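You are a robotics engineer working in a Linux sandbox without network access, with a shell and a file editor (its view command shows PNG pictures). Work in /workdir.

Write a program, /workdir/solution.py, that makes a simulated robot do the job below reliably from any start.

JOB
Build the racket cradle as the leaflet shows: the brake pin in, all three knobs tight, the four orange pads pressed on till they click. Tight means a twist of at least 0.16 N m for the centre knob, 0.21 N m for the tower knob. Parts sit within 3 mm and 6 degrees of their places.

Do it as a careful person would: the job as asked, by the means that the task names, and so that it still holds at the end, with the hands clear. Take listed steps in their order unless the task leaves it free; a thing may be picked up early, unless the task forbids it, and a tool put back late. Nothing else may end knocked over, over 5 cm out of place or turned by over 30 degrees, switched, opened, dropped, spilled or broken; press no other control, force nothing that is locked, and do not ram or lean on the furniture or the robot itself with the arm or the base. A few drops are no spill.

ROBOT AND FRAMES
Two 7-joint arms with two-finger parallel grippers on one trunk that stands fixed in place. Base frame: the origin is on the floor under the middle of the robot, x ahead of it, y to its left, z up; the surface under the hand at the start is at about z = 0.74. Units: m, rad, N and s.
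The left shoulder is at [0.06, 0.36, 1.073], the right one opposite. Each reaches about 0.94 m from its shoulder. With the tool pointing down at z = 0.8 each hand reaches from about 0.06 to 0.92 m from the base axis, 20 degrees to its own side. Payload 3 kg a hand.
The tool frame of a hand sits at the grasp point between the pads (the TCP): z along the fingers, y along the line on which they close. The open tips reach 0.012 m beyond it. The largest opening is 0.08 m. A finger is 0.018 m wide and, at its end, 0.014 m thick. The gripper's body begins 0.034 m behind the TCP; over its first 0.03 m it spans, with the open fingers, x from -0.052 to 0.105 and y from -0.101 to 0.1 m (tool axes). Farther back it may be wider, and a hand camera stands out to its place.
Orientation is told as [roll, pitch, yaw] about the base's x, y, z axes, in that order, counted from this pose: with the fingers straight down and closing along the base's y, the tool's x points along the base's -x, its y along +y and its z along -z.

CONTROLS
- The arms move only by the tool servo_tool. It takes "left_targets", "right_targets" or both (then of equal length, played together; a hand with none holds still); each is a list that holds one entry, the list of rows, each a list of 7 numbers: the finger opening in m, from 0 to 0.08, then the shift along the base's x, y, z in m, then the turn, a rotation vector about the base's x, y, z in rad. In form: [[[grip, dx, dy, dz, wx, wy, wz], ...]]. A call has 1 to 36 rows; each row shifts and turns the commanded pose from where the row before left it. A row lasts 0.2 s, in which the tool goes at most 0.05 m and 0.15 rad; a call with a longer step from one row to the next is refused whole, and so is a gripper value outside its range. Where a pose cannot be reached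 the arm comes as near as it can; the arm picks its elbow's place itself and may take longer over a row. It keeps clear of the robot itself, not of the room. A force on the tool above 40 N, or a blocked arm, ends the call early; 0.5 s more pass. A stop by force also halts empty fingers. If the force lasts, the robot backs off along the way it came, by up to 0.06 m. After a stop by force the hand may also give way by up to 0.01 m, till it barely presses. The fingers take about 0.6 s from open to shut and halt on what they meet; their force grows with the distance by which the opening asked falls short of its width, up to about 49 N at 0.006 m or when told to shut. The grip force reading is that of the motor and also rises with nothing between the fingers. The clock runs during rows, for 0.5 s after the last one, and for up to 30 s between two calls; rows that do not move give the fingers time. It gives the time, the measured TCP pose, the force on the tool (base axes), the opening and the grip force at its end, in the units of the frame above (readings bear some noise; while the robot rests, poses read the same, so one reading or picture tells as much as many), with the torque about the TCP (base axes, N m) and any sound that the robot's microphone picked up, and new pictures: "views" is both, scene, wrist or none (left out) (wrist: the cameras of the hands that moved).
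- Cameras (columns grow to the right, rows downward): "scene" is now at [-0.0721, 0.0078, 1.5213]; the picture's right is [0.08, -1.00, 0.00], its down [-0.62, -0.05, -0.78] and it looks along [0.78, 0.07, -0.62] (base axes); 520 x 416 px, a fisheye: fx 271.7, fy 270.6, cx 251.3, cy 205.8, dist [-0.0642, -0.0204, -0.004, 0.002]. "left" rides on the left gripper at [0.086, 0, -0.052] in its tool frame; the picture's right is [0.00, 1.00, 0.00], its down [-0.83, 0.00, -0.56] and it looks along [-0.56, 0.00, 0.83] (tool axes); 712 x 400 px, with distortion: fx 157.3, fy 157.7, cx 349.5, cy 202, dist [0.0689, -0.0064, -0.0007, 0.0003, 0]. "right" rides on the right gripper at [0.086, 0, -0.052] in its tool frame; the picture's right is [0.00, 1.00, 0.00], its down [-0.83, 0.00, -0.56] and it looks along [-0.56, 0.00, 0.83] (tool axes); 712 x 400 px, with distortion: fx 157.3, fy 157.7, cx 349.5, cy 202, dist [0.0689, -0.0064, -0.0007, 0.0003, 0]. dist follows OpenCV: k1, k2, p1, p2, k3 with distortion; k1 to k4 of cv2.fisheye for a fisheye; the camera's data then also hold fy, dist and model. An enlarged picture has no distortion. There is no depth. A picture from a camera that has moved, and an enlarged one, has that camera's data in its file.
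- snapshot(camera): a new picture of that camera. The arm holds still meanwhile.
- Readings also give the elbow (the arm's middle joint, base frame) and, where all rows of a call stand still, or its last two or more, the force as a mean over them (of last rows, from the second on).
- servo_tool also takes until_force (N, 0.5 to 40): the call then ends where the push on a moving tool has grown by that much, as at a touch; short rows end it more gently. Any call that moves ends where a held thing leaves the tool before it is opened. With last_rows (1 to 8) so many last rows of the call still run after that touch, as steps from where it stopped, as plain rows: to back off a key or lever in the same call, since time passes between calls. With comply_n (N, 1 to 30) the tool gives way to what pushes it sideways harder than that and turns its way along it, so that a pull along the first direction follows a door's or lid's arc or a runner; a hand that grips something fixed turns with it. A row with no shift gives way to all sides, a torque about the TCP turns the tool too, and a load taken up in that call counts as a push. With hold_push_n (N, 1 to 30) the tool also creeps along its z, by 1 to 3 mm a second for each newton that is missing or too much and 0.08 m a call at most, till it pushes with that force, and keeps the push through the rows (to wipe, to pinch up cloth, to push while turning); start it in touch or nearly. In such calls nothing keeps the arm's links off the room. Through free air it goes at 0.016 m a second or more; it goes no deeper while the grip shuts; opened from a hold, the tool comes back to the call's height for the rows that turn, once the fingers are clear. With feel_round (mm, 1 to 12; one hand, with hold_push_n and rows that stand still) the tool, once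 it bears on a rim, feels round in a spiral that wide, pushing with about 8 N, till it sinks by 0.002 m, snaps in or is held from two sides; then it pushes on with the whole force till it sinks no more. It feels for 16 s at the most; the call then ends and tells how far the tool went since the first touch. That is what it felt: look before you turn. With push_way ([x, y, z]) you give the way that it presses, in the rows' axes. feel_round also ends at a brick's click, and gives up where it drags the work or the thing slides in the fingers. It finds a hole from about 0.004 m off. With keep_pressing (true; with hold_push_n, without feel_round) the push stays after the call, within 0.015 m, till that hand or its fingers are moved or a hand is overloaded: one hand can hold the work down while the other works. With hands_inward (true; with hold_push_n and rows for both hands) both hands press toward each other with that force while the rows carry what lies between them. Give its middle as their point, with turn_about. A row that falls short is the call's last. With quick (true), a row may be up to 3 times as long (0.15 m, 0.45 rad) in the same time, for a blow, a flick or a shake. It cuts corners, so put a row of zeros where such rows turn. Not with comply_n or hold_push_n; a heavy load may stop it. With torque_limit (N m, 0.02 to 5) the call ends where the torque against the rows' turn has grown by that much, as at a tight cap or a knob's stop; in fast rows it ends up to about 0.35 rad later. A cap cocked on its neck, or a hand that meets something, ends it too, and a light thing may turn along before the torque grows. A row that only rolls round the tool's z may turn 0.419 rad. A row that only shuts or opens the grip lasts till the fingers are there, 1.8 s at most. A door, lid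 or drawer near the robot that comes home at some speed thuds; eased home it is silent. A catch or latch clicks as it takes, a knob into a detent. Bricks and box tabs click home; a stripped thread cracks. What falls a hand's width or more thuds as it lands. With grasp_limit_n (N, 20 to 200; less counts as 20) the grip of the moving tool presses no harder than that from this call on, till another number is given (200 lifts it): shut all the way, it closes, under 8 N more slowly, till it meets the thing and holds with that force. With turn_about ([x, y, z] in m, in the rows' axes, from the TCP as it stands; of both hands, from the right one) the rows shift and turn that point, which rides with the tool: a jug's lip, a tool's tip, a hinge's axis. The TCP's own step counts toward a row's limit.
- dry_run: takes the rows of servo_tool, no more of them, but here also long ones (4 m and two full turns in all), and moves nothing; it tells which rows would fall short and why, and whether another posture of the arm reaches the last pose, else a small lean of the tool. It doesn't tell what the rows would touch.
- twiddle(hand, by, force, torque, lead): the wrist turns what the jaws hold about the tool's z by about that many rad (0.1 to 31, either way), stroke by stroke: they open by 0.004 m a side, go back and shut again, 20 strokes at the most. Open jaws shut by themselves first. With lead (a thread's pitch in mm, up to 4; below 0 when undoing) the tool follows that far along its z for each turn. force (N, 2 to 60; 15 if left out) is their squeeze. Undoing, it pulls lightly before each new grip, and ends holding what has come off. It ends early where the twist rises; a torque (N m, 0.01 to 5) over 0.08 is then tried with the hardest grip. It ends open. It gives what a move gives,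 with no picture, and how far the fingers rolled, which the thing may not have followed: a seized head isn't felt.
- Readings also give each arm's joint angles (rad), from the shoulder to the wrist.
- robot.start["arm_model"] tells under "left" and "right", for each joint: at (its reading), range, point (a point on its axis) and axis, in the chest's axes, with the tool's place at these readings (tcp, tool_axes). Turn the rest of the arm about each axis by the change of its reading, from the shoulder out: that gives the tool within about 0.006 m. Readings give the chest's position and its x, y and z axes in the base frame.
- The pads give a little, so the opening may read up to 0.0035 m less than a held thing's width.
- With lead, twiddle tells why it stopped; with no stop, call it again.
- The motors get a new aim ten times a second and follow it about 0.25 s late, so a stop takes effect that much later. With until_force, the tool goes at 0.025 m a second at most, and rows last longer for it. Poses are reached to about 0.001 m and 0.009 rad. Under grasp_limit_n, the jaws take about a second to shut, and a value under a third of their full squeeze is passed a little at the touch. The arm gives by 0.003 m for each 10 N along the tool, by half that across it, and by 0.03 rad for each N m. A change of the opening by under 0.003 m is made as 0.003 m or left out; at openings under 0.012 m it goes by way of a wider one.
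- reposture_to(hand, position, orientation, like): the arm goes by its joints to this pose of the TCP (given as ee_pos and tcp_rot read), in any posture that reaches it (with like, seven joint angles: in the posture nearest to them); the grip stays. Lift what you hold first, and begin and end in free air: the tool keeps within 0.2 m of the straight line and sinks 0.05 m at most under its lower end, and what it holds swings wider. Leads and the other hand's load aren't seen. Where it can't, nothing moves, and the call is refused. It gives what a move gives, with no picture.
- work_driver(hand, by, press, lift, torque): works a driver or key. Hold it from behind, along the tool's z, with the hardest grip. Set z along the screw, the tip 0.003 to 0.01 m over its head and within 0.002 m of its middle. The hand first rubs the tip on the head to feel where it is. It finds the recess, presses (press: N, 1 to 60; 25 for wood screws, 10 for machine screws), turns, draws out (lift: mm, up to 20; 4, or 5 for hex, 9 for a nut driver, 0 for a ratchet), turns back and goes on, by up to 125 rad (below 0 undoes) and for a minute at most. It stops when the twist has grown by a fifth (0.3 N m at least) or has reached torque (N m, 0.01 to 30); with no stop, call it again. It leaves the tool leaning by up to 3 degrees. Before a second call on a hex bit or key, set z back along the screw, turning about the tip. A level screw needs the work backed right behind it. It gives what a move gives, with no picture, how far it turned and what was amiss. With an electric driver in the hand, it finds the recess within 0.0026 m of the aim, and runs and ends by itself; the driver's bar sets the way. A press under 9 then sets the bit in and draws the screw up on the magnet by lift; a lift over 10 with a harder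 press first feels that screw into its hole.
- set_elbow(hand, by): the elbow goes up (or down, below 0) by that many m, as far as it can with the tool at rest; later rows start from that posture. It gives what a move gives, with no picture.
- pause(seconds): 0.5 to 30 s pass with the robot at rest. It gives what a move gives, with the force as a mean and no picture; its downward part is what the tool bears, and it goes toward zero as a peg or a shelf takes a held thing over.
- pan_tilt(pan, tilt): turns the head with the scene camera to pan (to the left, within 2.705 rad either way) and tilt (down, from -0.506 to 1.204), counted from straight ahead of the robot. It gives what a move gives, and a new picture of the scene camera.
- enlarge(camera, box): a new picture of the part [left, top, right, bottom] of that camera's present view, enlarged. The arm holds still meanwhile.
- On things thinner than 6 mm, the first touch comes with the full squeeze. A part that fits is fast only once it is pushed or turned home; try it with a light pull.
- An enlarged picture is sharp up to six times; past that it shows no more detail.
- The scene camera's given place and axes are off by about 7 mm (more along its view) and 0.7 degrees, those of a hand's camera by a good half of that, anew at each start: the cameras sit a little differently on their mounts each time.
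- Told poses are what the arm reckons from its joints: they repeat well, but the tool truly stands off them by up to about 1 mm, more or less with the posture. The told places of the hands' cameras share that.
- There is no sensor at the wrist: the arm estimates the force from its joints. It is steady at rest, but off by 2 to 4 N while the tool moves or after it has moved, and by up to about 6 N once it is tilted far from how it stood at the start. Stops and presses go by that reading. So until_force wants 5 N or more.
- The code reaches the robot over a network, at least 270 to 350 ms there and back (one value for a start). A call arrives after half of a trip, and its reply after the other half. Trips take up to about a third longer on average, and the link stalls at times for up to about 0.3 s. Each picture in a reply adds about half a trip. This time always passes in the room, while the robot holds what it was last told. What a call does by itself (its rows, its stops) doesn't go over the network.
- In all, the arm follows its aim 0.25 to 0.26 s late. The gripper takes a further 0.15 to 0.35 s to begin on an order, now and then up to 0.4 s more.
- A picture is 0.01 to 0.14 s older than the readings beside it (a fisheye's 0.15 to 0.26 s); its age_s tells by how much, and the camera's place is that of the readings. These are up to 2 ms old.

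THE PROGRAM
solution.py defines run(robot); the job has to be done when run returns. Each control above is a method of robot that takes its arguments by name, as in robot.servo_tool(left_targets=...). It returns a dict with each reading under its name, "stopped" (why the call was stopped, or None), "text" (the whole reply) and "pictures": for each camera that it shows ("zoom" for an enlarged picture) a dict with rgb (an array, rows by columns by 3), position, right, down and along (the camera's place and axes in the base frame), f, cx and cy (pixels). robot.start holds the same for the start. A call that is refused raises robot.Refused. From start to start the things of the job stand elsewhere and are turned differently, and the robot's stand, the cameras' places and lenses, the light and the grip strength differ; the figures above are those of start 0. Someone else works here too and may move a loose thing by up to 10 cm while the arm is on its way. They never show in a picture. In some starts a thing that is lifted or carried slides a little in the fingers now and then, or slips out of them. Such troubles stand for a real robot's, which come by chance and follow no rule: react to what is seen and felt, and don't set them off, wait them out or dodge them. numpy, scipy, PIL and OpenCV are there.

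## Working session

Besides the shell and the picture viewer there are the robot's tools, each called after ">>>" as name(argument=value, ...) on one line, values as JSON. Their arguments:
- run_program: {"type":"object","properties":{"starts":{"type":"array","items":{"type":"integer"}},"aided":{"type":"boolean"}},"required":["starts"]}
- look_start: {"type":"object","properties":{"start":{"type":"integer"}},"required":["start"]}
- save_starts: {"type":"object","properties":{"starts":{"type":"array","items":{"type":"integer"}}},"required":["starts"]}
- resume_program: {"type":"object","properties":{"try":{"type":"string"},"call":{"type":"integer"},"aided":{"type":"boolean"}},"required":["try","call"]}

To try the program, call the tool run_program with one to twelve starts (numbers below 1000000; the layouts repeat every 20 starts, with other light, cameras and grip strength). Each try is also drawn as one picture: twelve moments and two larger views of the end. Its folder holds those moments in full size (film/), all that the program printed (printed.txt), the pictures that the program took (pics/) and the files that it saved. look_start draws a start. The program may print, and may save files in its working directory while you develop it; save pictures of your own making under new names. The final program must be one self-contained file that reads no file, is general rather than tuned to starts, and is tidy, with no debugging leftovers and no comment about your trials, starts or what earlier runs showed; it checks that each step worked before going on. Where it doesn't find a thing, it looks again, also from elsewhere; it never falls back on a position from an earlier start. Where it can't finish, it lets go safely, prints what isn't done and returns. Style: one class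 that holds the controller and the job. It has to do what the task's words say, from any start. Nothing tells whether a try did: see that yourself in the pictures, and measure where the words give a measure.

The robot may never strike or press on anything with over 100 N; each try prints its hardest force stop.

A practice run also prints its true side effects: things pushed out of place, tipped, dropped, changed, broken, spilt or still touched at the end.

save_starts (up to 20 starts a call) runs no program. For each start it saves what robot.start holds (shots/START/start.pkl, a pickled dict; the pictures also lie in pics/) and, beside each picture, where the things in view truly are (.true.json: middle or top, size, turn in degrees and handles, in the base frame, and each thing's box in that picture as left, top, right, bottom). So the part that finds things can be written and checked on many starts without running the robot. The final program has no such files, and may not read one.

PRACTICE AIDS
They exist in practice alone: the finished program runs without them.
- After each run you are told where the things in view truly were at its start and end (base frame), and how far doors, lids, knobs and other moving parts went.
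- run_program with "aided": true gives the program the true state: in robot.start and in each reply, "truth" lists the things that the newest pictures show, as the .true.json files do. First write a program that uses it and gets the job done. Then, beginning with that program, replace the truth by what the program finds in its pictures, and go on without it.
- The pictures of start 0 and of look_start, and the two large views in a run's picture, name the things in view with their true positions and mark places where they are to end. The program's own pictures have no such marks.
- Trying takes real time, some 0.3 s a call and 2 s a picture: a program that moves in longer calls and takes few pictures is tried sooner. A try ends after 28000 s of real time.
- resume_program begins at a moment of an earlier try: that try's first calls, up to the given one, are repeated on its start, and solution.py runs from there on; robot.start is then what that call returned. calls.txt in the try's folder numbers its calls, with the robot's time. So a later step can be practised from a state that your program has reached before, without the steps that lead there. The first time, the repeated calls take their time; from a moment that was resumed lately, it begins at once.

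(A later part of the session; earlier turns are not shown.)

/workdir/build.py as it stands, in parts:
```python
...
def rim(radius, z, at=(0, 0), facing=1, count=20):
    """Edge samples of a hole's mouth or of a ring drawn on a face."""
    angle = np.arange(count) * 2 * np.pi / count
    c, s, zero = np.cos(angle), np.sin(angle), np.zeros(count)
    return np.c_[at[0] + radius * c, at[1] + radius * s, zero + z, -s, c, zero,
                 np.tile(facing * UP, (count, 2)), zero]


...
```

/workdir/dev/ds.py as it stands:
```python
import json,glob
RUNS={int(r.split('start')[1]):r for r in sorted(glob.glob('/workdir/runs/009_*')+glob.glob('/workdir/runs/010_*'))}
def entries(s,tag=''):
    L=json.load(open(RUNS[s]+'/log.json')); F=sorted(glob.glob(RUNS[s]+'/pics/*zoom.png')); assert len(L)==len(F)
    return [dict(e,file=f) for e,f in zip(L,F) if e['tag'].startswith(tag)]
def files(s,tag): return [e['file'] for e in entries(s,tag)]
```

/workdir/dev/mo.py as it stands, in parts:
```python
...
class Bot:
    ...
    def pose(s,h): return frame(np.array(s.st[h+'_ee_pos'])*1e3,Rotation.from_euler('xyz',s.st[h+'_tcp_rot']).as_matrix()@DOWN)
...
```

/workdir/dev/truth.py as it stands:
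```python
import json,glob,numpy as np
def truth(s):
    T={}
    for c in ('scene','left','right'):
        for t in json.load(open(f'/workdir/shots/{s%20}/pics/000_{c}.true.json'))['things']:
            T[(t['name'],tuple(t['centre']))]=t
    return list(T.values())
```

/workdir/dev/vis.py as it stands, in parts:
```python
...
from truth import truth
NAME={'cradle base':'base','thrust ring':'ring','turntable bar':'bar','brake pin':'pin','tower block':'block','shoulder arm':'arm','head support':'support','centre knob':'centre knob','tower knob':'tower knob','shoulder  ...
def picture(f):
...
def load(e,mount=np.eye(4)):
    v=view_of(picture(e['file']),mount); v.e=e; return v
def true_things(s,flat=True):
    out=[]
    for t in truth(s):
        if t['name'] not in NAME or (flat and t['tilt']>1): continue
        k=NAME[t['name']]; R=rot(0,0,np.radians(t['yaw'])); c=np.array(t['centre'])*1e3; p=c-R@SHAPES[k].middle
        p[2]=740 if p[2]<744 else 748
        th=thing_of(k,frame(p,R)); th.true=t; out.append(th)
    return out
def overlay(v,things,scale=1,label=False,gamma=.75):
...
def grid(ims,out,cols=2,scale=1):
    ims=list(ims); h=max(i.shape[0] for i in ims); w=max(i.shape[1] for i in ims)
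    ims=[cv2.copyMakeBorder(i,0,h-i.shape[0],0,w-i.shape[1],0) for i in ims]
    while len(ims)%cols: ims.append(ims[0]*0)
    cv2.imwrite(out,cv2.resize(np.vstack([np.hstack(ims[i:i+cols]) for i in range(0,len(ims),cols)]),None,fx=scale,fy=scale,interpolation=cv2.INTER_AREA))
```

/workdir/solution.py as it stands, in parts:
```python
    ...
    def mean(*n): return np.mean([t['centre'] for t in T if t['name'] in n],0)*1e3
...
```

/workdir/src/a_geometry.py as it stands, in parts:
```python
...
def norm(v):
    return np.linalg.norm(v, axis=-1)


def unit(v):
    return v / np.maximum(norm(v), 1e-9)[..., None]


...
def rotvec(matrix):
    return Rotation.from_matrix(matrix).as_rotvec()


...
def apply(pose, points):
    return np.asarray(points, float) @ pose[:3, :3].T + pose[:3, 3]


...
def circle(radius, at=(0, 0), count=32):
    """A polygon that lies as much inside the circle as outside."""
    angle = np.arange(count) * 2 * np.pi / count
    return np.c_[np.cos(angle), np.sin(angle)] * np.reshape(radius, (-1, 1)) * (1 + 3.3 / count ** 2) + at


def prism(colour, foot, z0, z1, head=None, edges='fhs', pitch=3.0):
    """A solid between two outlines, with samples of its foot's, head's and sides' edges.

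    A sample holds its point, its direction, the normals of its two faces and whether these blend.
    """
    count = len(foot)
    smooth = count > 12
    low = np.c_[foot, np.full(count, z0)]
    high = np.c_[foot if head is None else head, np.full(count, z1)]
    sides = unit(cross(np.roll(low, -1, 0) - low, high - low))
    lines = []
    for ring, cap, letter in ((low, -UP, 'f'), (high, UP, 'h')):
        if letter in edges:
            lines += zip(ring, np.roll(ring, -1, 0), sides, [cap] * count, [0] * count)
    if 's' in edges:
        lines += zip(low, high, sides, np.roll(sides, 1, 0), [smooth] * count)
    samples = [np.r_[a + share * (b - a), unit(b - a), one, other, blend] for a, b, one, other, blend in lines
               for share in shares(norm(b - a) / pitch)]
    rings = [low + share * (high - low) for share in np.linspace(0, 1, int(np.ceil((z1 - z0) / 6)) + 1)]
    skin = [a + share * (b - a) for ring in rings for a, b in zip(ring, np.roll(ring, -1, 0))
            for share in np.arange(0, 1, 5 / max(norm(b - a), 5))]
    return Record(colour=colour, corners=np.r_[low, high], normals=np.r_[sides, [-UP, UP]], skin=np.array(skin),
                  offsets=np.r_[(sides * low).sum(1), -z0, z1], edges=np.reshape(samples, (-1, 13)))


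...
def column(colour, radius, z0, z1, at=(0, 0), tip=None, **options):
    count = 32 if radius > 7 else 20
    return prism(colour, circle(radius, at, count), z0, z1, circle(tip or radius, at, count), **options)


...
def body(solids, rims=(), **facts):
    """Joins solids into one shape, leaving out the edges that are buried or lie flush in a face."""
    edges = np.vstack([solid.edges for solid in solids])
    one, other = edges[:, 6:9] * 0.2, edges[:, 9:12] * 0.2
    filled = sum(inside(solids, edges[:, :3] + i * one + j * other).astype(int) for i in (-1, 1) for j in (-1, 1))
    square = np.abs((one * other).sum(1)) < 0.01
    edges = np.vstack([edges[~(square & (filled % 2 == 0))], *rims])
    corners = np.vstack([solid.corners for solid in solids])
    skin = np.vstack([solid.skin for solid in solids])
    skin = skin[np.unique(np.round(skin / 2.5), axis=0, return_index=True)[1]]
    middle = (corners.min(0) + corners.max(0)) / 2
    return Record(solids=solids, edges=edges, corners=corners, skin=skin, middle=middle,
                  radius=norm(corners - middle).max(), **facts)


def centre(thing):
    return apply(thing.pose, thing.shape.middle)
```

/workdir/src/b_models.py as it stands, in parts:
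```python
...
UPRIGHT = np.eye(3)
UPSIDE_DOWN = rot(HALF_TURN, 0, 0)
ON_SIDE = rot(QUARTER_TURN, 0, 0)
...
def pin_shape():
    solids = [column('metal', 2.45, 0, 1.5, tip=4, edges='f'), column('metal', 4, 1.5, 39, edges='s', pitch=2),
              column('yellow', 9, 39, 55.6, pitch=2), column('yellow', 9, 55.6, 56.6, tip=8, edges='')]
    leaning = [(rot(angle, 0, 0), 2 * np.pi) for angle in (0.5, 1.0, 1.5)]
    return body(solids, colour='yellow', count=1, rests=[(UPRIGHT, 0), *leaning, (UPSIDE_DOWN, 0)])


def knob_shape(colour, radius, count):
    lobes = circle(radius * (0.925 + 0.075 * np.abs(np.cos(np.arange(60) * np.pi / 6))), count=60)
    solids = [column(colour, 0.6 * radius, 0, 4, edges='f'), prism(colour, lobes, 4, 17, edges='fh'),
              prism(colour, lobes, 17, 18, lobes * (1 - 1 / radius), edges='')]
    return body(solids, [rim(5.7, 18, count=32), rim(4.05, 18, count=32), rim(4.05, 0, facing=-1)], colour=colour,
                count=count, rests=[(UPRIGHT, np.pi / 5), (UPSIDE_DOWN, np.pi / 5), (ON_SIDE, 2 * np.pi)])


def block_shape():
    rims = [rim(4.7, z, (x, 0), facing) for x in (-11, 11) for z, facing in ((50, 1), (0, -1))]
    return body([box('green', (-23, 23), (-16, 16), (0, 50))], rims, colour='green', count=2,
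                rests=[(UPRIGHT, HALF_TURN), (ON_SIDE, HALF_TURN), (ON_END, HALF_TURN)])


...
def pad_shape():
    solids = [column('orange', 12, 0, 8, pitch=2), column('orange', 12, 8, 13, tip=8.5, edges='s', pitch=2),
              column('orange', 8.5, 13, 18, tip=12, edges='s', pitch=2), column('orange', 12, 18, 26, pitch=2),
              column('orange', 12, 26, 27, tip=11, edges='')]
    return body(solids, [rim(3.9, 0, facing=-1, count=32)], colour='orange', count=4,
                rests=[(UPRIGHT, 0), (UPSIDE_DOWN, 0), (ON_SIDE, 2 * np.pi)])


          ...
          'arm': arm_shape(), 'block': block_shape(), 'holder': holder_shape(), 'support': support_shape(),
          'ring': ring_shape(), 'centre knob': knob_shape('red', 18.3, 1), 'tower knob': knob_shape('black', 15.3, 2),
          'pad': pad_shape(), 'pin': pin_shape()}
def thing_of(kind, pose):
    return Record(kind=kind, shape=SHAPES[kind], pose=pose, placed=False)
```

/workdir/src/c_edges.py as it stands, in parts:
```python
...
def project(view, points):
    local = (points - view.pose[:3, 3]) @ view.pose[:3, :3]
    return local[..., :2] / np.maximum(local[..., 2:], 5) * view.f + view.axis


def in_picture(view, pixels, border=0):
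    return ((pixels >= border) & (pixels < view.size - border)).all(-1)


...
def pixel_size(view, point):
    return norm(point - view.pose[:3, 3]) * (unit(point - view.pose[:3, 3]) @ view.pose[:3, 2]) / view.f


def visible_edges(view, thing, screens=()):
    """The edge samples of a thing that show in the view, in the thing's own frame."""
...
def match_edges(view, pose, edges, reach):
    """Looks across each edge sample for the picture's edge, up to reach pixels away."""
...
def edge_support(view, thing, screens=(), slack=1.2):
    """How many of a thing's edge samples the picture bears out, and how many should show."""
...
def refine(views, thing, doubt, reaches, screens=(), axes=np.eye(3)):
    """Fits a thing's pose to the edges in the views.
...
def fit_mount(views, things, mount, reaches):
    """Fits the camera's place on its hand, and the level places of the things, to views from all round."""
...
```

View /tmp/a.png

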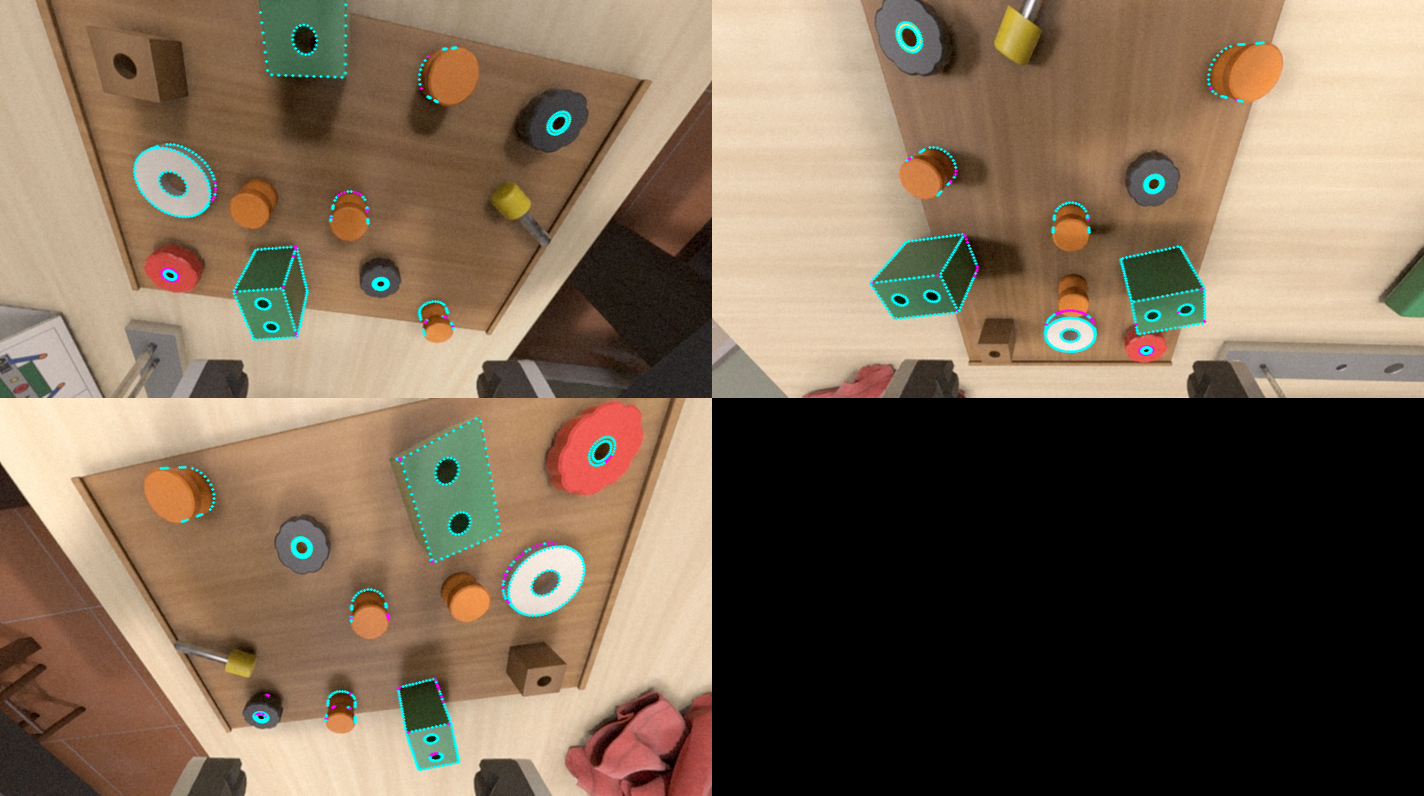

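```bash
cd /workdir; python3 - <<'E'
import re
p='src/a_geometry.py'; s=open(p).read()
s=s.replace('''    edges = np.vstack([solid.edges for solid in solids])
    one, other''','''    edges = np.vstack([np.zeros((0, 13))] + [solid.edges for solid in solids if not solid.smooth])
    one, other''')
s=s.replace('''    edges = np.vstack([edges[~(square & (filled % 2 == 0))], *rims])''','''    edges = np.vstack([edges[~(square & (filled % 2 == 0))], *(s.edges for s in solids if s.smooth), *rims])''')
s=s.replace("edges=np.reshape(samples, (-1, 13)))","edges=np.reshape(samples, (-1, 13)), smooth=smooth)")
open(p,'w').write(s)
p='src/b_models.py'; s=open(p).read()
s=s.replace("column('yellow', 9, 39, 55.6, pitch=2), column('yellow', 9, 55.6, 56.6, tip=8, edges='')]","column('yellow', 9, 39, 55.6, edges='fs', pitch=2), column('yellow', 9, 55.6, 56.6, tip=8, edges='f')]")
s=s.replace("prism(colour, lobes, 4, 17, edges='fh'),","prism(colour, lobes, 4, 17, edges='f'),").replace("lobes * (1 - 1 / radius), edges='')","lobes * (1 - 1 / radius), edges='fh')")
s=s.replace("column('orange', 12, 18, 26, pitch=2),","column('orange', 12, 18, 26, edges='fs', pitch=2),").replace("26, 27, tip=11, edges='')","26, 27, tip=11, edges='fh')")
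open(p,'w').write(s)
E
cat > dev/t1.py <<'E'
from vis import *
import pickle
M={}
for s in RUNS:
    for h in ('left','right'):
        t0=time.time()
        V=[load(e) for e in entries(s,'calib') if e['hand']==h]
        if not V: continue
        c=np.array(V[0].e['tool'])[:2,3]
        near=lambda:[t for t in true_things(s) if norm(centre(t)[:2]-c)<170 and t.kind not in('pin',)]
        m=fit_mount(V,[t for t in near() if t.kind in('block','ring','arm','support')],np.eye(4),[24,20,16,12,10,8,6,5,4,3])
        T=near(); m=fit_mount(V,T,m,[5,4,3,3,2,2,2])
        sup=[np.sum([edge_support(v,t,T) for v in V],0) for t in T]
        d=np.array([centre(t)[:2]-np.array(t.true['centre'][:2])*1e3 for t in T])
        if h=='right': print(s,h[0],len(V),m[:3,3].round(1),(rotvec(m[:3,:3])*1e3).round(1),'off',d.mean(0).round(1),'sd',d.std(0).round(1),' '.join('%s%.2f'%(t.kind[0],a/b) for t,(a,b) in zip(T,sup)))
        M[s,h]=(m,[(t.kind,t.pose) for t in T])
pickle.dump(M,open('/workdir/dev/mounts.pkl','wb'))
ims=[]
for s in (1,9,13):
    m,T=M[s,'right']; T=[thing_of(*t) for t in T]
    for tag in ('shoulder pad','tower knob','centre knob'):
        v=load(entries(s,tag)[0],m)
        for t in T: refine([v],t,[2,2,.1,.001,.001,.3],[8,6,4,3,2,2],T)
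        ims.append(overlay(v,T,1.5)[120:480,300:780])
grid(ims,'/tmp/a.png',3)
E
cd dev; OMP_NUM_THREADS=1 python3 t1.py
```

```text
1 r 3 [-0.6 -1.5 -2.8] [-3.6 -4.5 -6.3] off [ 0.2 -0. ] sd [0.4 0.3] r0.90 b0.89 b0.88 c0.51 t0.64 p0.74 p0.77 t0.58 p0.69
11 r 3 [ 0.8  1.5 -5.4] [ 3.5 -0.9 -1.4] off [-0.3  0.2] sd [0.3 0.7] r0.93 b0.91 b0.88 c0.55 t0.69 p0.61 p0.77 t0.66 p0.73
13 r 3 [-2.3 -2.8 -0.3] [-2.   4.  -3.3] off [-1.2 -0.1] sd [0.5 0.9] r0.93 b0.91 b0.95 c0.55 t0.70 p0.70 p0.77 t0.64 p0.72
15 r 3 [3.7 7.5 4. ] [-0.8 -4.1 -0.3] off [-0.3  0.4] sd [0.2 0.3] r0.94 b0.89 b0.89 c0.49 t0.59 p0.73 p0.71 t0.64
17 r 3 [-1.1 -2.9  0.1] [1.9 4.5 3.7] off [0.  0.1] sd [0.4 0.3] r0.91 b0.92 b0.86 c0.52 t0.60 p0.62 t0.63 p0.76
2 r 3 [ 2.7 -3.7  5.6] [-1.6  0.7 -3.5] off [-0.5  0.1] sd [0.3 0.4] r0.88 b0.85 b0.83 c0.52 t0.62 p0.67 p0.59 t0.57 p0.70
3 r 3 [-1.3 -3.2  1. ] [ 0.8 -2.6 -4.3] off [ 0.2 -0.6] sd [0.2 0.3] r0.85 b0.89 b0.86 c0.48 t0.65 p0.70 p0.68 t0.60 p0.74
5 r 2 [-0.3  4.2  6.5] [1.9 3.9 2.2] off [ 0.7 -0.1] sd [0.7 0.5] r0.93 b0.94 b0.89 c0.54 t0.61 p0.66 p0.77 t0.60 p0.77
6 r 2 [-1.9 -1.6 -6. ] [1.4 5.9 5.1] off [-0.6 -0.9] sd [0.5 0.3] r0.88 b0.88 b0.90 c0.51 t0.62 p0.71 p0.74 t0.61 p0.66
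7 r 3 [-2.6  2.   7.5] [ 4.2  2.2 -1.7] off [ 0.6 -0. ] sd [0.8 0.7] r0.85 b0.87 b0.81 c0.42 p0.63 t0.57 p0.58
8 r 3 [ 1.4  0.  -4.3] [11.6  2.8 -0.6] off [ 0.7 -0.5] sd [0.3 0.3] r0.92 b0.88 b0.88 c0.52 t0.64 p0.71 p0.71 t0.62 p0.64
9 r 3 [-1.5 -2.5  0.5] [ 2.6 -6.5 -4.2] off [0.3 0.1] sd [0.5 0.6] r0.90 b0.87 b0.85 c0.46 t0.64 p0.73 p0.64 t0.63 p0.71
```

View /tmp/a.png

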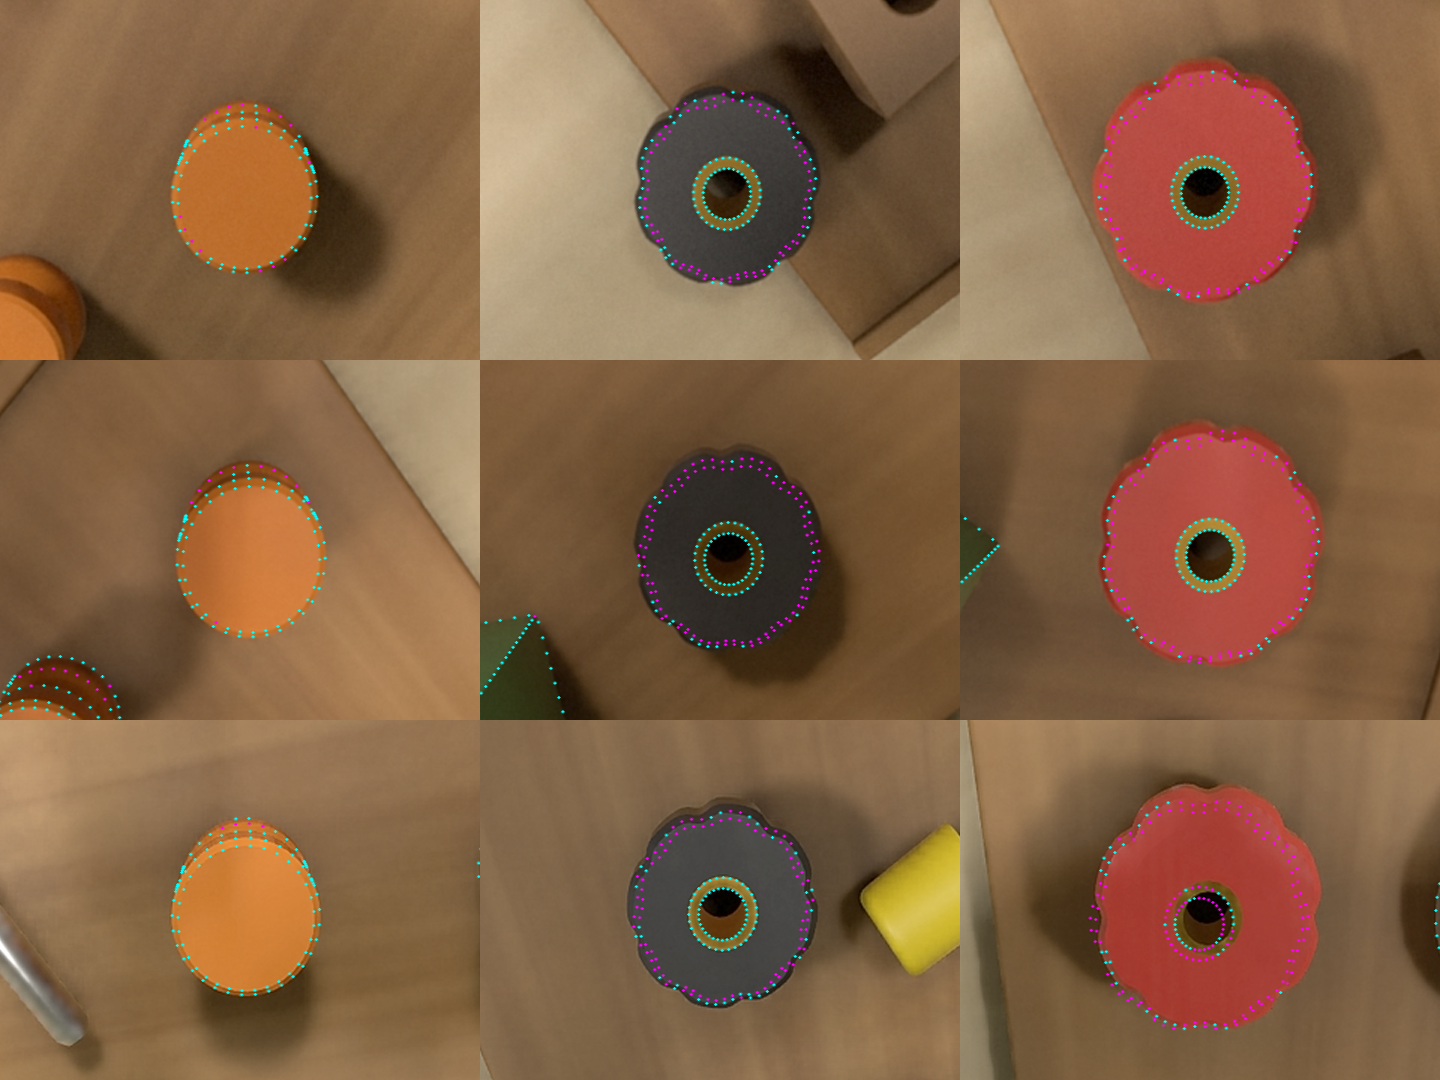

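```bash
cd /workdir/dev; cat > t2.py <<'E'
from vis import *
import pickle
M=pickle.load(open('mounts.pkl','rb')); ims=[]
for s in (1,9,2,11):
    m,T=M[s,'right']; T=[thing_of(*t) for t in T]
    for tag in ('tower knob','centre knob'):
        v=load(entries(s,tag)[0],m)
        t=min([t for t in T if t.kind==tag],key=lambda t:norm(project(v,centre(t))-[356,200]))
        t.shape=Record(**{**vars(t.shape),'edges':np.vstack([rim(5.7,18,count=32),rim(4.05,18,count=32)])})
        refine([v],t,[2,2,.01,.001,.001,.001],[4,4,3,2,2],T)
        a,r=np.meshgrid(np.arange(720)*np.pi/360,np.arange(13,21,.1))
        P=apply(t.pose,np.stack([r*np.cos(a),r*np.sin(a),r*0+17.],-1))
        im=cv2.remap((255*(v.rgb[:,:,::-1]/255)**.6).astype(np.uint8),project(v,P).astype(np.float32),None,cv2.INTER_CUBIC)
        im=cv2.resize(im,None,fx=2,fy=1.5)
        for k in range(13,21): cv2.line(im,(0,(k-13)*15),(1440,(k-13)*15),(255,255,255),1) if k in(16,19) else cv2.line(im,(0,(k-13)*15),(20,(k-13)*15),(255,255,255),1)
        ims.append(im)
grid(ims,'/tmp/a.png',1)
E
python3 t2.py
```

```text
(no output)
```

View /tmp/a.png

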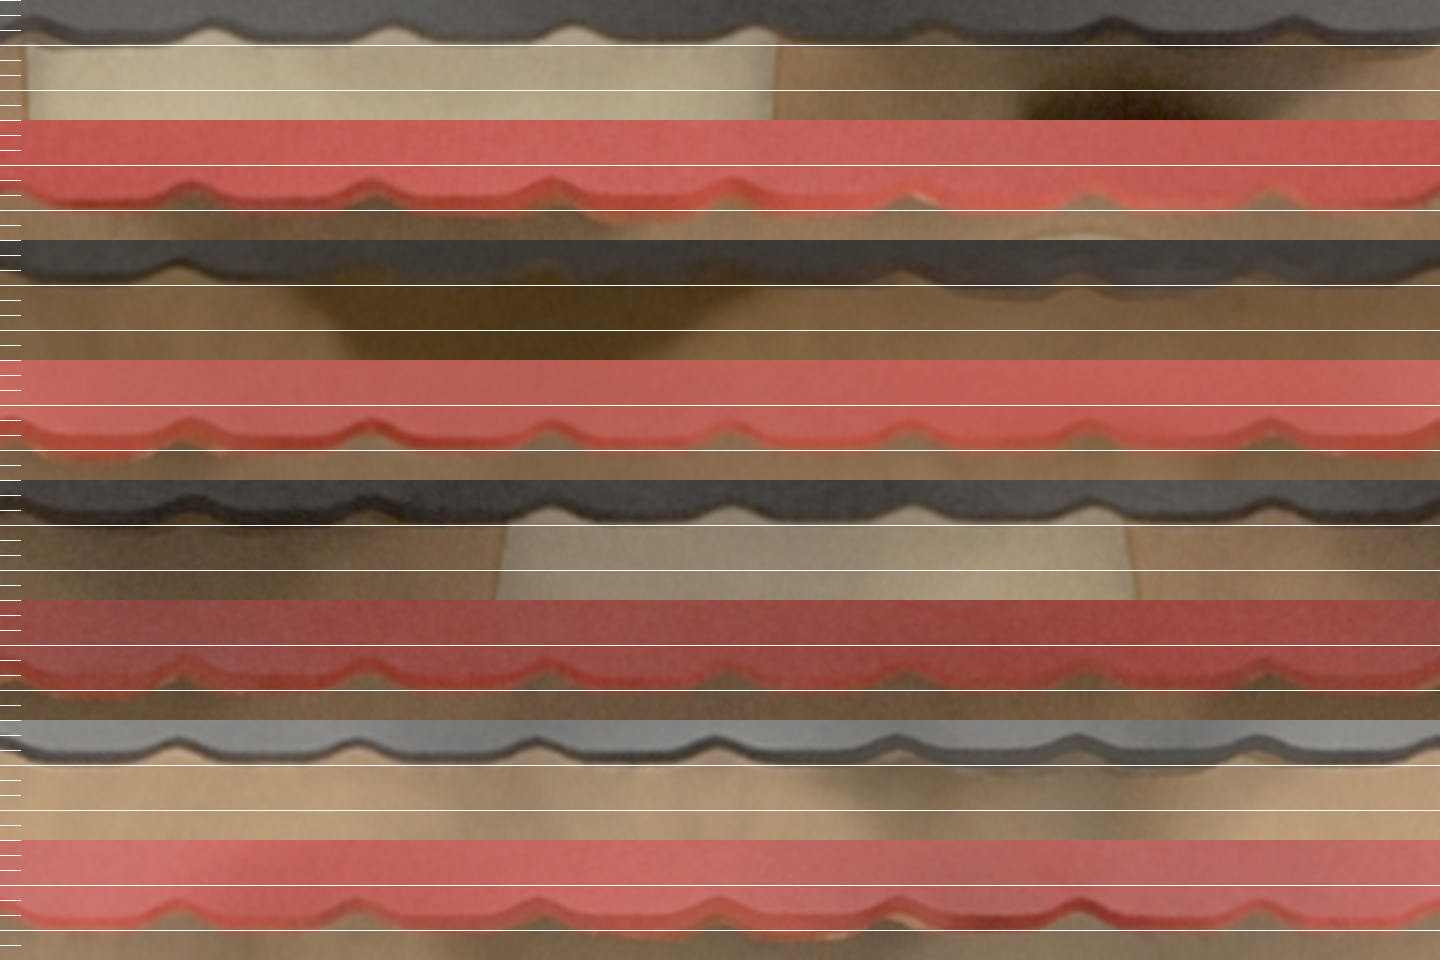

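```bash
cd /workdir; python3 - <<'E'
p='src/b_models.py'; s=open(p).read()
a=s.index('def knob_shape'); b=s.index('def block_shape')
s=s[:a]+'''def knob_shape(colour, radius, count):
    radii = radius - 1.2 * np.maximum(np.cos(np.arange(64) * np.pi / 4), 0) ** 1.5
    outline = circle(radii, count=64)
    solids = [column(colour, 0.6 * radius, 0, 4, edges='f'), prism(colour, outline, 4, 17.2, edges='f'),
              prism(colour, outline, 17.2, 18, circle(radii - 0.8, count=64), edges='fh')]
    return body(solids, [rim(5.7, 18, count=32), rim(4.05, 18, count=32), rim(4.05, 0, facing=-1)], colour=colour,
                count=count, rests=[(UPRIGHT, np.pi / 4), (UPSIDE_DOWN, np.pi / 4), (ON_SIDE, 2 * np.pi)])


'''+s[b:]
s=s.replace("'red', 18.3","'red', 19").replace("'black', 15.3","'black', 16")
open(p,'w').write(s)
E
cd dev; python3 t1.py | cut -c1-150 | head -4; cat > t3.py <<'E'
from vis import *
import pickle,collections
M=pickle.load(open('mounts.pkl','rb')); G=collections.defaultdict(list)
kinds=sys.argv[1:]
for (s,h),(m,T) in M.items():
    T=[thing_of(*t) for t in T]
    V=[load(e,m) for e in entries(s) if e['hand']==h and not e['tag'].startswith('survey')]
    if h=='left': T+=[t for t in true_things(s) if t.kind in('base','bar')]
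    for t in T:
        if t.kind not in kinds: continue
        for v in V:
            if pixel_size(v,centre(t))>(.9 if t.kind=='bar' else .7) or not in_picture(v,project(v,centre(t)),30) or (centre(t)-v.pose[:3,3])@v.pose[:3,2]<50: continue
            u=Record(**vars(t)); refine([v],u,[2,2,.05,.001,.001,.03],[6,4,3,3,2,2],T if 0 else [x for x in T if x is not t])
            E=visible_edges(v,u,[x for x in T if x is not t])
            if len(E)<20: continue
            mt=match_edges(v,u.pose,E,4); axes=v.pose[:3,:3]; depth=(mt.points-v.pose[:3,3])@axes[:,2]; flat=(mt.pixels-v.axis)/v.f
            sl=np.c_[mt.across,-(mt.across*flat).sum(1)]@axes.T@u.pose[:3,:3]; d=mt.miss*depth/v.f
            for e,g,x,w in zip(E,sl,d,mt.weight):
                vert=abs(e[5])>.3; n=unit(np.r_[e[4],-e[3],0]) if not vert else unit((e[6:9]+e[9:12])*[1,1,0])
                straight=not vert and (abs(abs(e[3])-1)<1e-6 or abs(abs(e[4])-1)<1e-6) and t.kind in('base','bar','block','arm','support')
                if vert: key=('v',int(e[12]),int(e[2]//20*20),int(round(abs(e[0])/25)*25) if t.kind in('bar','base','arm','support') else 0)
                elif straight: key=('s',round(e[2],1),'x%.1f'%e[0] if abs(e[4])>.5 else 'y%.1f'%abs(e[1]))
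                else: key=('r',round(e[2],1),'hole' if e[8]==e[11] else 'out', int(round(norm(e[:2])*2))/2 if e[8]==e[11] and t.kind in('ring','centre knob','tower knob') else 0)
                G[(t.kind,)+key].append((g@n,g[2],x,w,1))
for k in sorted(G,key=str):
    a=np.array(G[k]); 
    if len(a)<150: continue
    w=a[:,3].copy(); 
    for i in range(5):
        A=np.r_[a[:,:2]*w[:,None]**.5,np.eye(2)*.5]; x=np.linalg.lstsq(A,np.r_[a[:,2]*w**.5,0,0],rcond=None)[0]; r=a[:,2]-a[:,:2]@x; w=a[:,3]/(1+(r/.2)**2)
    print(k,len(a),'seen %.2f'%a[:,3].mean(),'dr %.2f dz %.2f'%tuple(x),'mad %.2f'%np.median(np.abs(r[a[:,3]>.3]) if (a[:,3]>.3).any() else 0))
E
python3 t3.py ring block pad 'tower knob' 'centre knob' arm support base bar
```

```text
1 r 3 [-0.8 -1.6 -3.5] [-5.  -3.3 -7.2] off [ 0.3 -0.1] sd [0.7 0.5] r0.88 b0.90 b0.89 c0.69 t0.76 p0.74 p0.76 t0.68 p0.70
11 r 3 [ 0.9  1.3 -6.2] [ 2.  -1.2 -1.1] off [-0.4  0.2] sd [0.5 0.8] r0.92 b0.92 b0.89 c0.77 t0.84 p0.59 p0.76 t0.82 p0.70
13 r 3 [-2.5 -2.9 -1. ] [-2.7  5.  -4.1] off [-1.2 -0.1] sd [0.7 1. ] r0.92 b0.92 b0.96 c0.69 t0.86 p0.70 p0.75 t0.82 p0.72
15 r 3 [3.8 7.1 3.3] [-3.4 -4.7 -0.5] off [-0.2  0.5] sd [0.5 0.4] r0.93 b0.91 b0.90 c0.74 t0.74 p0.75 p0.72 t0.81
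('arm', 'r', np.float64(0.0), 'out', 0) 2030 seen 0.98 dr 0.13 dz 0.78 mad 0.13
('arm', 'r', np.float64(10.0), 'hole', 0) 2400 seen 1.00 dr -0.24 dz -0.06 mad 0.14
('arm', 'r', np.float64(10.0), 'out', 0) 5032 seen 0.98 dr 0.10 dz -0.26 mad 0.12
('arm', 'r', np.float64(40.5), 'out', 0) 2057 seen 0.81 dr -0.15 dz 0.25 mad 0.19
('arm', 'r', np.float64(56.0), 'out', 0) 2450 seen 0.69 dr -0.03 dz 0.13 mad 0.11
('arm', 's', np.float64(0.0), 'x-34.0') 640 seen 1.00 dr 0.03 dz 0.44 mad 0.08
('arm', 's', np.float64(0.0), 'y20.0') 418 seen 0.82 dr -0.28 dz -0.33 mad 0.13
('arm', 's', np.float64(10.0), 'x-34.0') 1200 seen 1.00 dr 0.18 dz -0.20 mad 0.10
('arm', 's', np.float64(10.0), 'x14.0') 1176 seen 0.98 dr 0.04 dz -0.15 mad 0.09
('arm', 's', np.float64(10.0), 'y20.0') 1485 seen 0.92 dr 0.13 dz -0.13 mad 0.12
('arm', 's', np.float64(10.0), 'y3.7') 150 seen 1.00 dr -0.25 dz -0.07 mad 0.14
('arm', 's', np.float64(10.0), 'y4.7') 150 seen 1.00 dr -0.20 dz 0.00 mad 0.12
('arm', 'v', 0, 0, 25) 204 seen 0.63 dr -0.14 dz -0.00 mad 0.11
('arm', 'v', 1, 0, 50) 243 seen 0.42 dr -0.13 dz 0.00 mad 0.15
('arm', 'v', 1, 0, 75) 541 seen 0.68 dr -0.15 dz 0.00 mad 0.16
('arm', 'v', 1, 20, 50) 558 seen 0.84 dr -0.23 dz 0.00 mad 0.14
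('arm', 'v', 1, 20, 75) 1241 seen 0.81 dr -0.21 dz -0.00 mad 0.22
('arm', 'v', 1, 40, 75) 1260 seen 0.81 dr -0.13 dz -0.00 mad 0.21
('bar', 'r', np.float64(100.5), 'out', 0) 284 seen 0.79 dr 0.15 dz 0.80 mad 0.25
('bar', 'r', np.float64(12.0), 'hole', 0) 528 seen 1.00 dr 0.01 dz 0.34 mad 0.16
('bar', 'r', np.float64(83.5), 'out', 0) 420 seen 0.67 dr 0.02 dz 0.71 mad 0.24
('bar', 's', np.float64(12.0), 'y22.5') 982 seen 0.97 dr -0.03 dz 0.16 mad 0.20
('bar', 'v', 1, 20, 150) 261 seen 0.93 dr -0.07 dz 0.00 mad 0.20
('bar', 'v', 1, 40, 150) 302 seen 0.97 dr -0.05 dz 0.00 mad 0.19
('bar', 'v', 1, 60, 150) 421 seen 0.96 dr -0.09 dz -0.00 mad 0.16
('bar', 'v', 1, 80, 150) 231 seen 0.93 dr -0.14 dz -0.00 mad 0.16
('base', 'r', np.float64(40.0), 'out', 0) 768 seen 0.97 dr -0.50 dz 0.15 mad 0.13
('base', 'r', np.float64(47.0), 'hole', 0) 192 seen 1.00 dr -0.10 dz 0.61 mad 0.11
('base', 'r', np.float64(58.7), 'out', 0) 363 seen 0.95 dr -0.06 dz -1.85 mad 0.49
('base', 'r', np.float64(79.0), 'out', 0) 240 seen 0.97 dr 0.05 dz 0.41 mad 0.17
('base', 's', np.float64(21.5), 'y60.0') 532 seen 1.00 dr -0.01 dz -0.37 mad 0.08
('base', 's', np.float64(47.0), 'y13.0') 208 seen 1.00 dr 0.06 dz -0.08 mad 0.09
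('base', 'v', 1, 60, 0) 288 seen 0.89 dr -0.02 dz -0.00 mad 0.09
('block', 'r', np.float64(50.0), 'hole', 0) 1512 seen 1.00 dr -0.05 dz 0.07 mad 0.12
('block', 's', np.float64(0.0), 'y16.0') 372 seen 0.92 dr 0.15 dz 0.56 mad 0.09
('block', 's', np.float64(50.0), 'x-23.0') 504 seen 0.98 dr 0.04 dz -0.04 mad 0.08
('block', 's', np.float64(50.0), 'x23.0') 479 seen 0.97 dr 0.04 dz -0.03 mad 0.09
('block', 's', np.float64(50.0), 'y16.0') 1379 seen 0.98 dr -0.01 dz -0.12 mad 0.09
('block', 's', np.float64(50.0), 'y4.7') 189 seen 1.00 dr -0.03 dz 0.02 mad 0.11
('block', 'v', 0, 0, 0) 484 seen 0.87 dr -0.05 dz -0.00 mad 0.08
('block', 'v', 0, 20, 0) 495 seen 0.94 dr -0.05 dz -0.00 mad 0.07
('block', 'v', 0, 40, 0) 230 seen 0.83 dr -0.05 dz -0.00 mad 0.09
('centre knob', 'r', np.float64(17.2), 'out', 0) 1676 seen 0.98 dr 0.16 dz -0.63 mad 0.10
('centre knob', 'r', np.float64(18.0), 'hole', 4.0) 896 seen 1.00 dr -0.05 dz 0.31 mad 0.08
('centre knob', 'r', np.float64(18.0), 'hole', 5.5) 896 seen 0.99 dr -0.03 dz 0.06 mad 0.11
('centre knob', 'r', np.float64(18.0), 'out', 0) 1718 seen 0.95 dr -0.02 dz 0.21 mad 0.24
('centre knob', 'r', np.float64(4.0), 'out', 0) 394 seen 0.95 dr -0.68 dz -2.13 mad 0.30
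('pad', 'r', np.float64(0.0), 'out', 0) 780 seen 0.95 dr -0.02 dz 0.80 mad 0.10
('pad', 'r', np.float64(18.0), 'out', 0) 817 seen 0.80 dr -0.20 dz -0.55 mad 0.15
('pad', 'r', np.float64(26.0), 'out', 0) 2389 seen 0.99 dr 0.06 dz -0.12 mad 0.10
('pad', 'r', np.float64(27.0), 'out', 0) 2472 seen 0.96 dr 0.79 dz -0.76 mad 0.35
('pad', 'r', np.float64(8.0), 'out', 0) 1343 seen 0.84 dr 0.11 dz -2.32 mad 0.22
('pad', 'v', 1, 0, 0) 860 seen 0.88 dr -0.03 dz -0.08 mad 0.09
('pad', 'v', 1, 20, 0) 474 seen 0.92 dr 0.01 dz -0.00 mad 0.07
('ring', 'r', np.float64(0.0), 'out', 0) 627 seen 0.82 dr -0.04 dz -0.24 mad 0.10
('ring', 'r', np.float64(9.0), 'hole', 8.5) 797 seen 0.99 dr -0.10 dz 0.14 mad 0.12
('ring', 'r', np.float64(9.0), 'out', 0) 2472 seen 0.99 dr 0.22 dz 0.12 mad 0.08
('ring', 'v', 1, 0, 0) 216 seen 0.99 dr 0.07 dz -0.00 mad 0.11
('support', 'r', np.float64(12.0), 'hole', 0) 1611 seen 0.98 dr -0.13 dz 0.06 mad 0.15
('support', 's', np.float64(0.0), 'y13.0') 593 seen 0.98 dr 0.22 dz 0.67 mad 0.10
('support', 's', np.float64(12.0), 'x-46.0') 180 seen 0.73 dr -0.49 dz 1.04 mad 0.12
('support', 's', np.float64(12.0), 'x-55.0') 181 seen 0.72 dr 0.12 dz 0.03 mad 0.30
('support', 's', np.float64(12.0), 'x14.0') 446 seen 0.94 dr 0.17 dz -0.12 mad 0.10
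('support', 's', np.float64(12.0), 'y13.0') 2205 seen 0.92 dr 0.08 dz -0.12 mad 0.08
('support', 's', np.float64(51.6), 'x-44.2') 233 seen 0.91 dr 0.06 dz 0.27 mad 0.13
('support', 's', np.float64(51.6), 'x-46.0') 207 seen 1.00 dr -0.04 dz 0.79 mad 0.15
('support', 's', np.float64(54.0), 'x-46.0') 275 seen 0.94 dr 0.03 dz -1.22 mad 0.19
('support', 's', np.float64(54.0), 'x-54.5') 245 seen 0.91 dr 0.33 dz -0.69 mad 0.12
('support', 's', np.float64(54.0), 'y8.6') 261 seen 0.79 dr -0.01 dz -0.32 mad 0.27
('support', 'v', 0, 0, 25) 167 seen 0.82 dr -0.01 dz 0.00 mad 0.09
('support', 'v', 0, 0, 50) 432 seen 0.63 dr -0.11 dz -0.00 mad 0.31
('support', 'v', 0, 20, 50) 665 seen 0.83 dr -0.11 dz -0.00 mad 0.24
('support', 'v', 0, 40, 50) 832 seen 0.92 dr -0.06 dz 0.00 mad 0.23
('tower knob', 'r', np.float64(17.2), 'out', 0) 4089 seen 0.96 dr 0.08 dz -0.58 mad 0.15
('tower knob', 'r', np.float64(18.0), 'hole', 4.0) 2133 seen 0.99 dr -0.16 dz 0.04 mad 0.14
('tower knob', 'r', np.float64(18.0), 'hole', 5.5) 2132 seen 1.00 dr 0.13 dz -0.02 mad 0.07
('tower knob', 'r', np.float64(18.0), 'out', 0) 4152 seen 0.95 dr 0.01 dz 0.06 mad 0.24
('tower knob', 'r', np.float64(4.0), 'out', 0) 1144 seen 0.86 dr 0.15 dz 1.48 mad 0.13
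```

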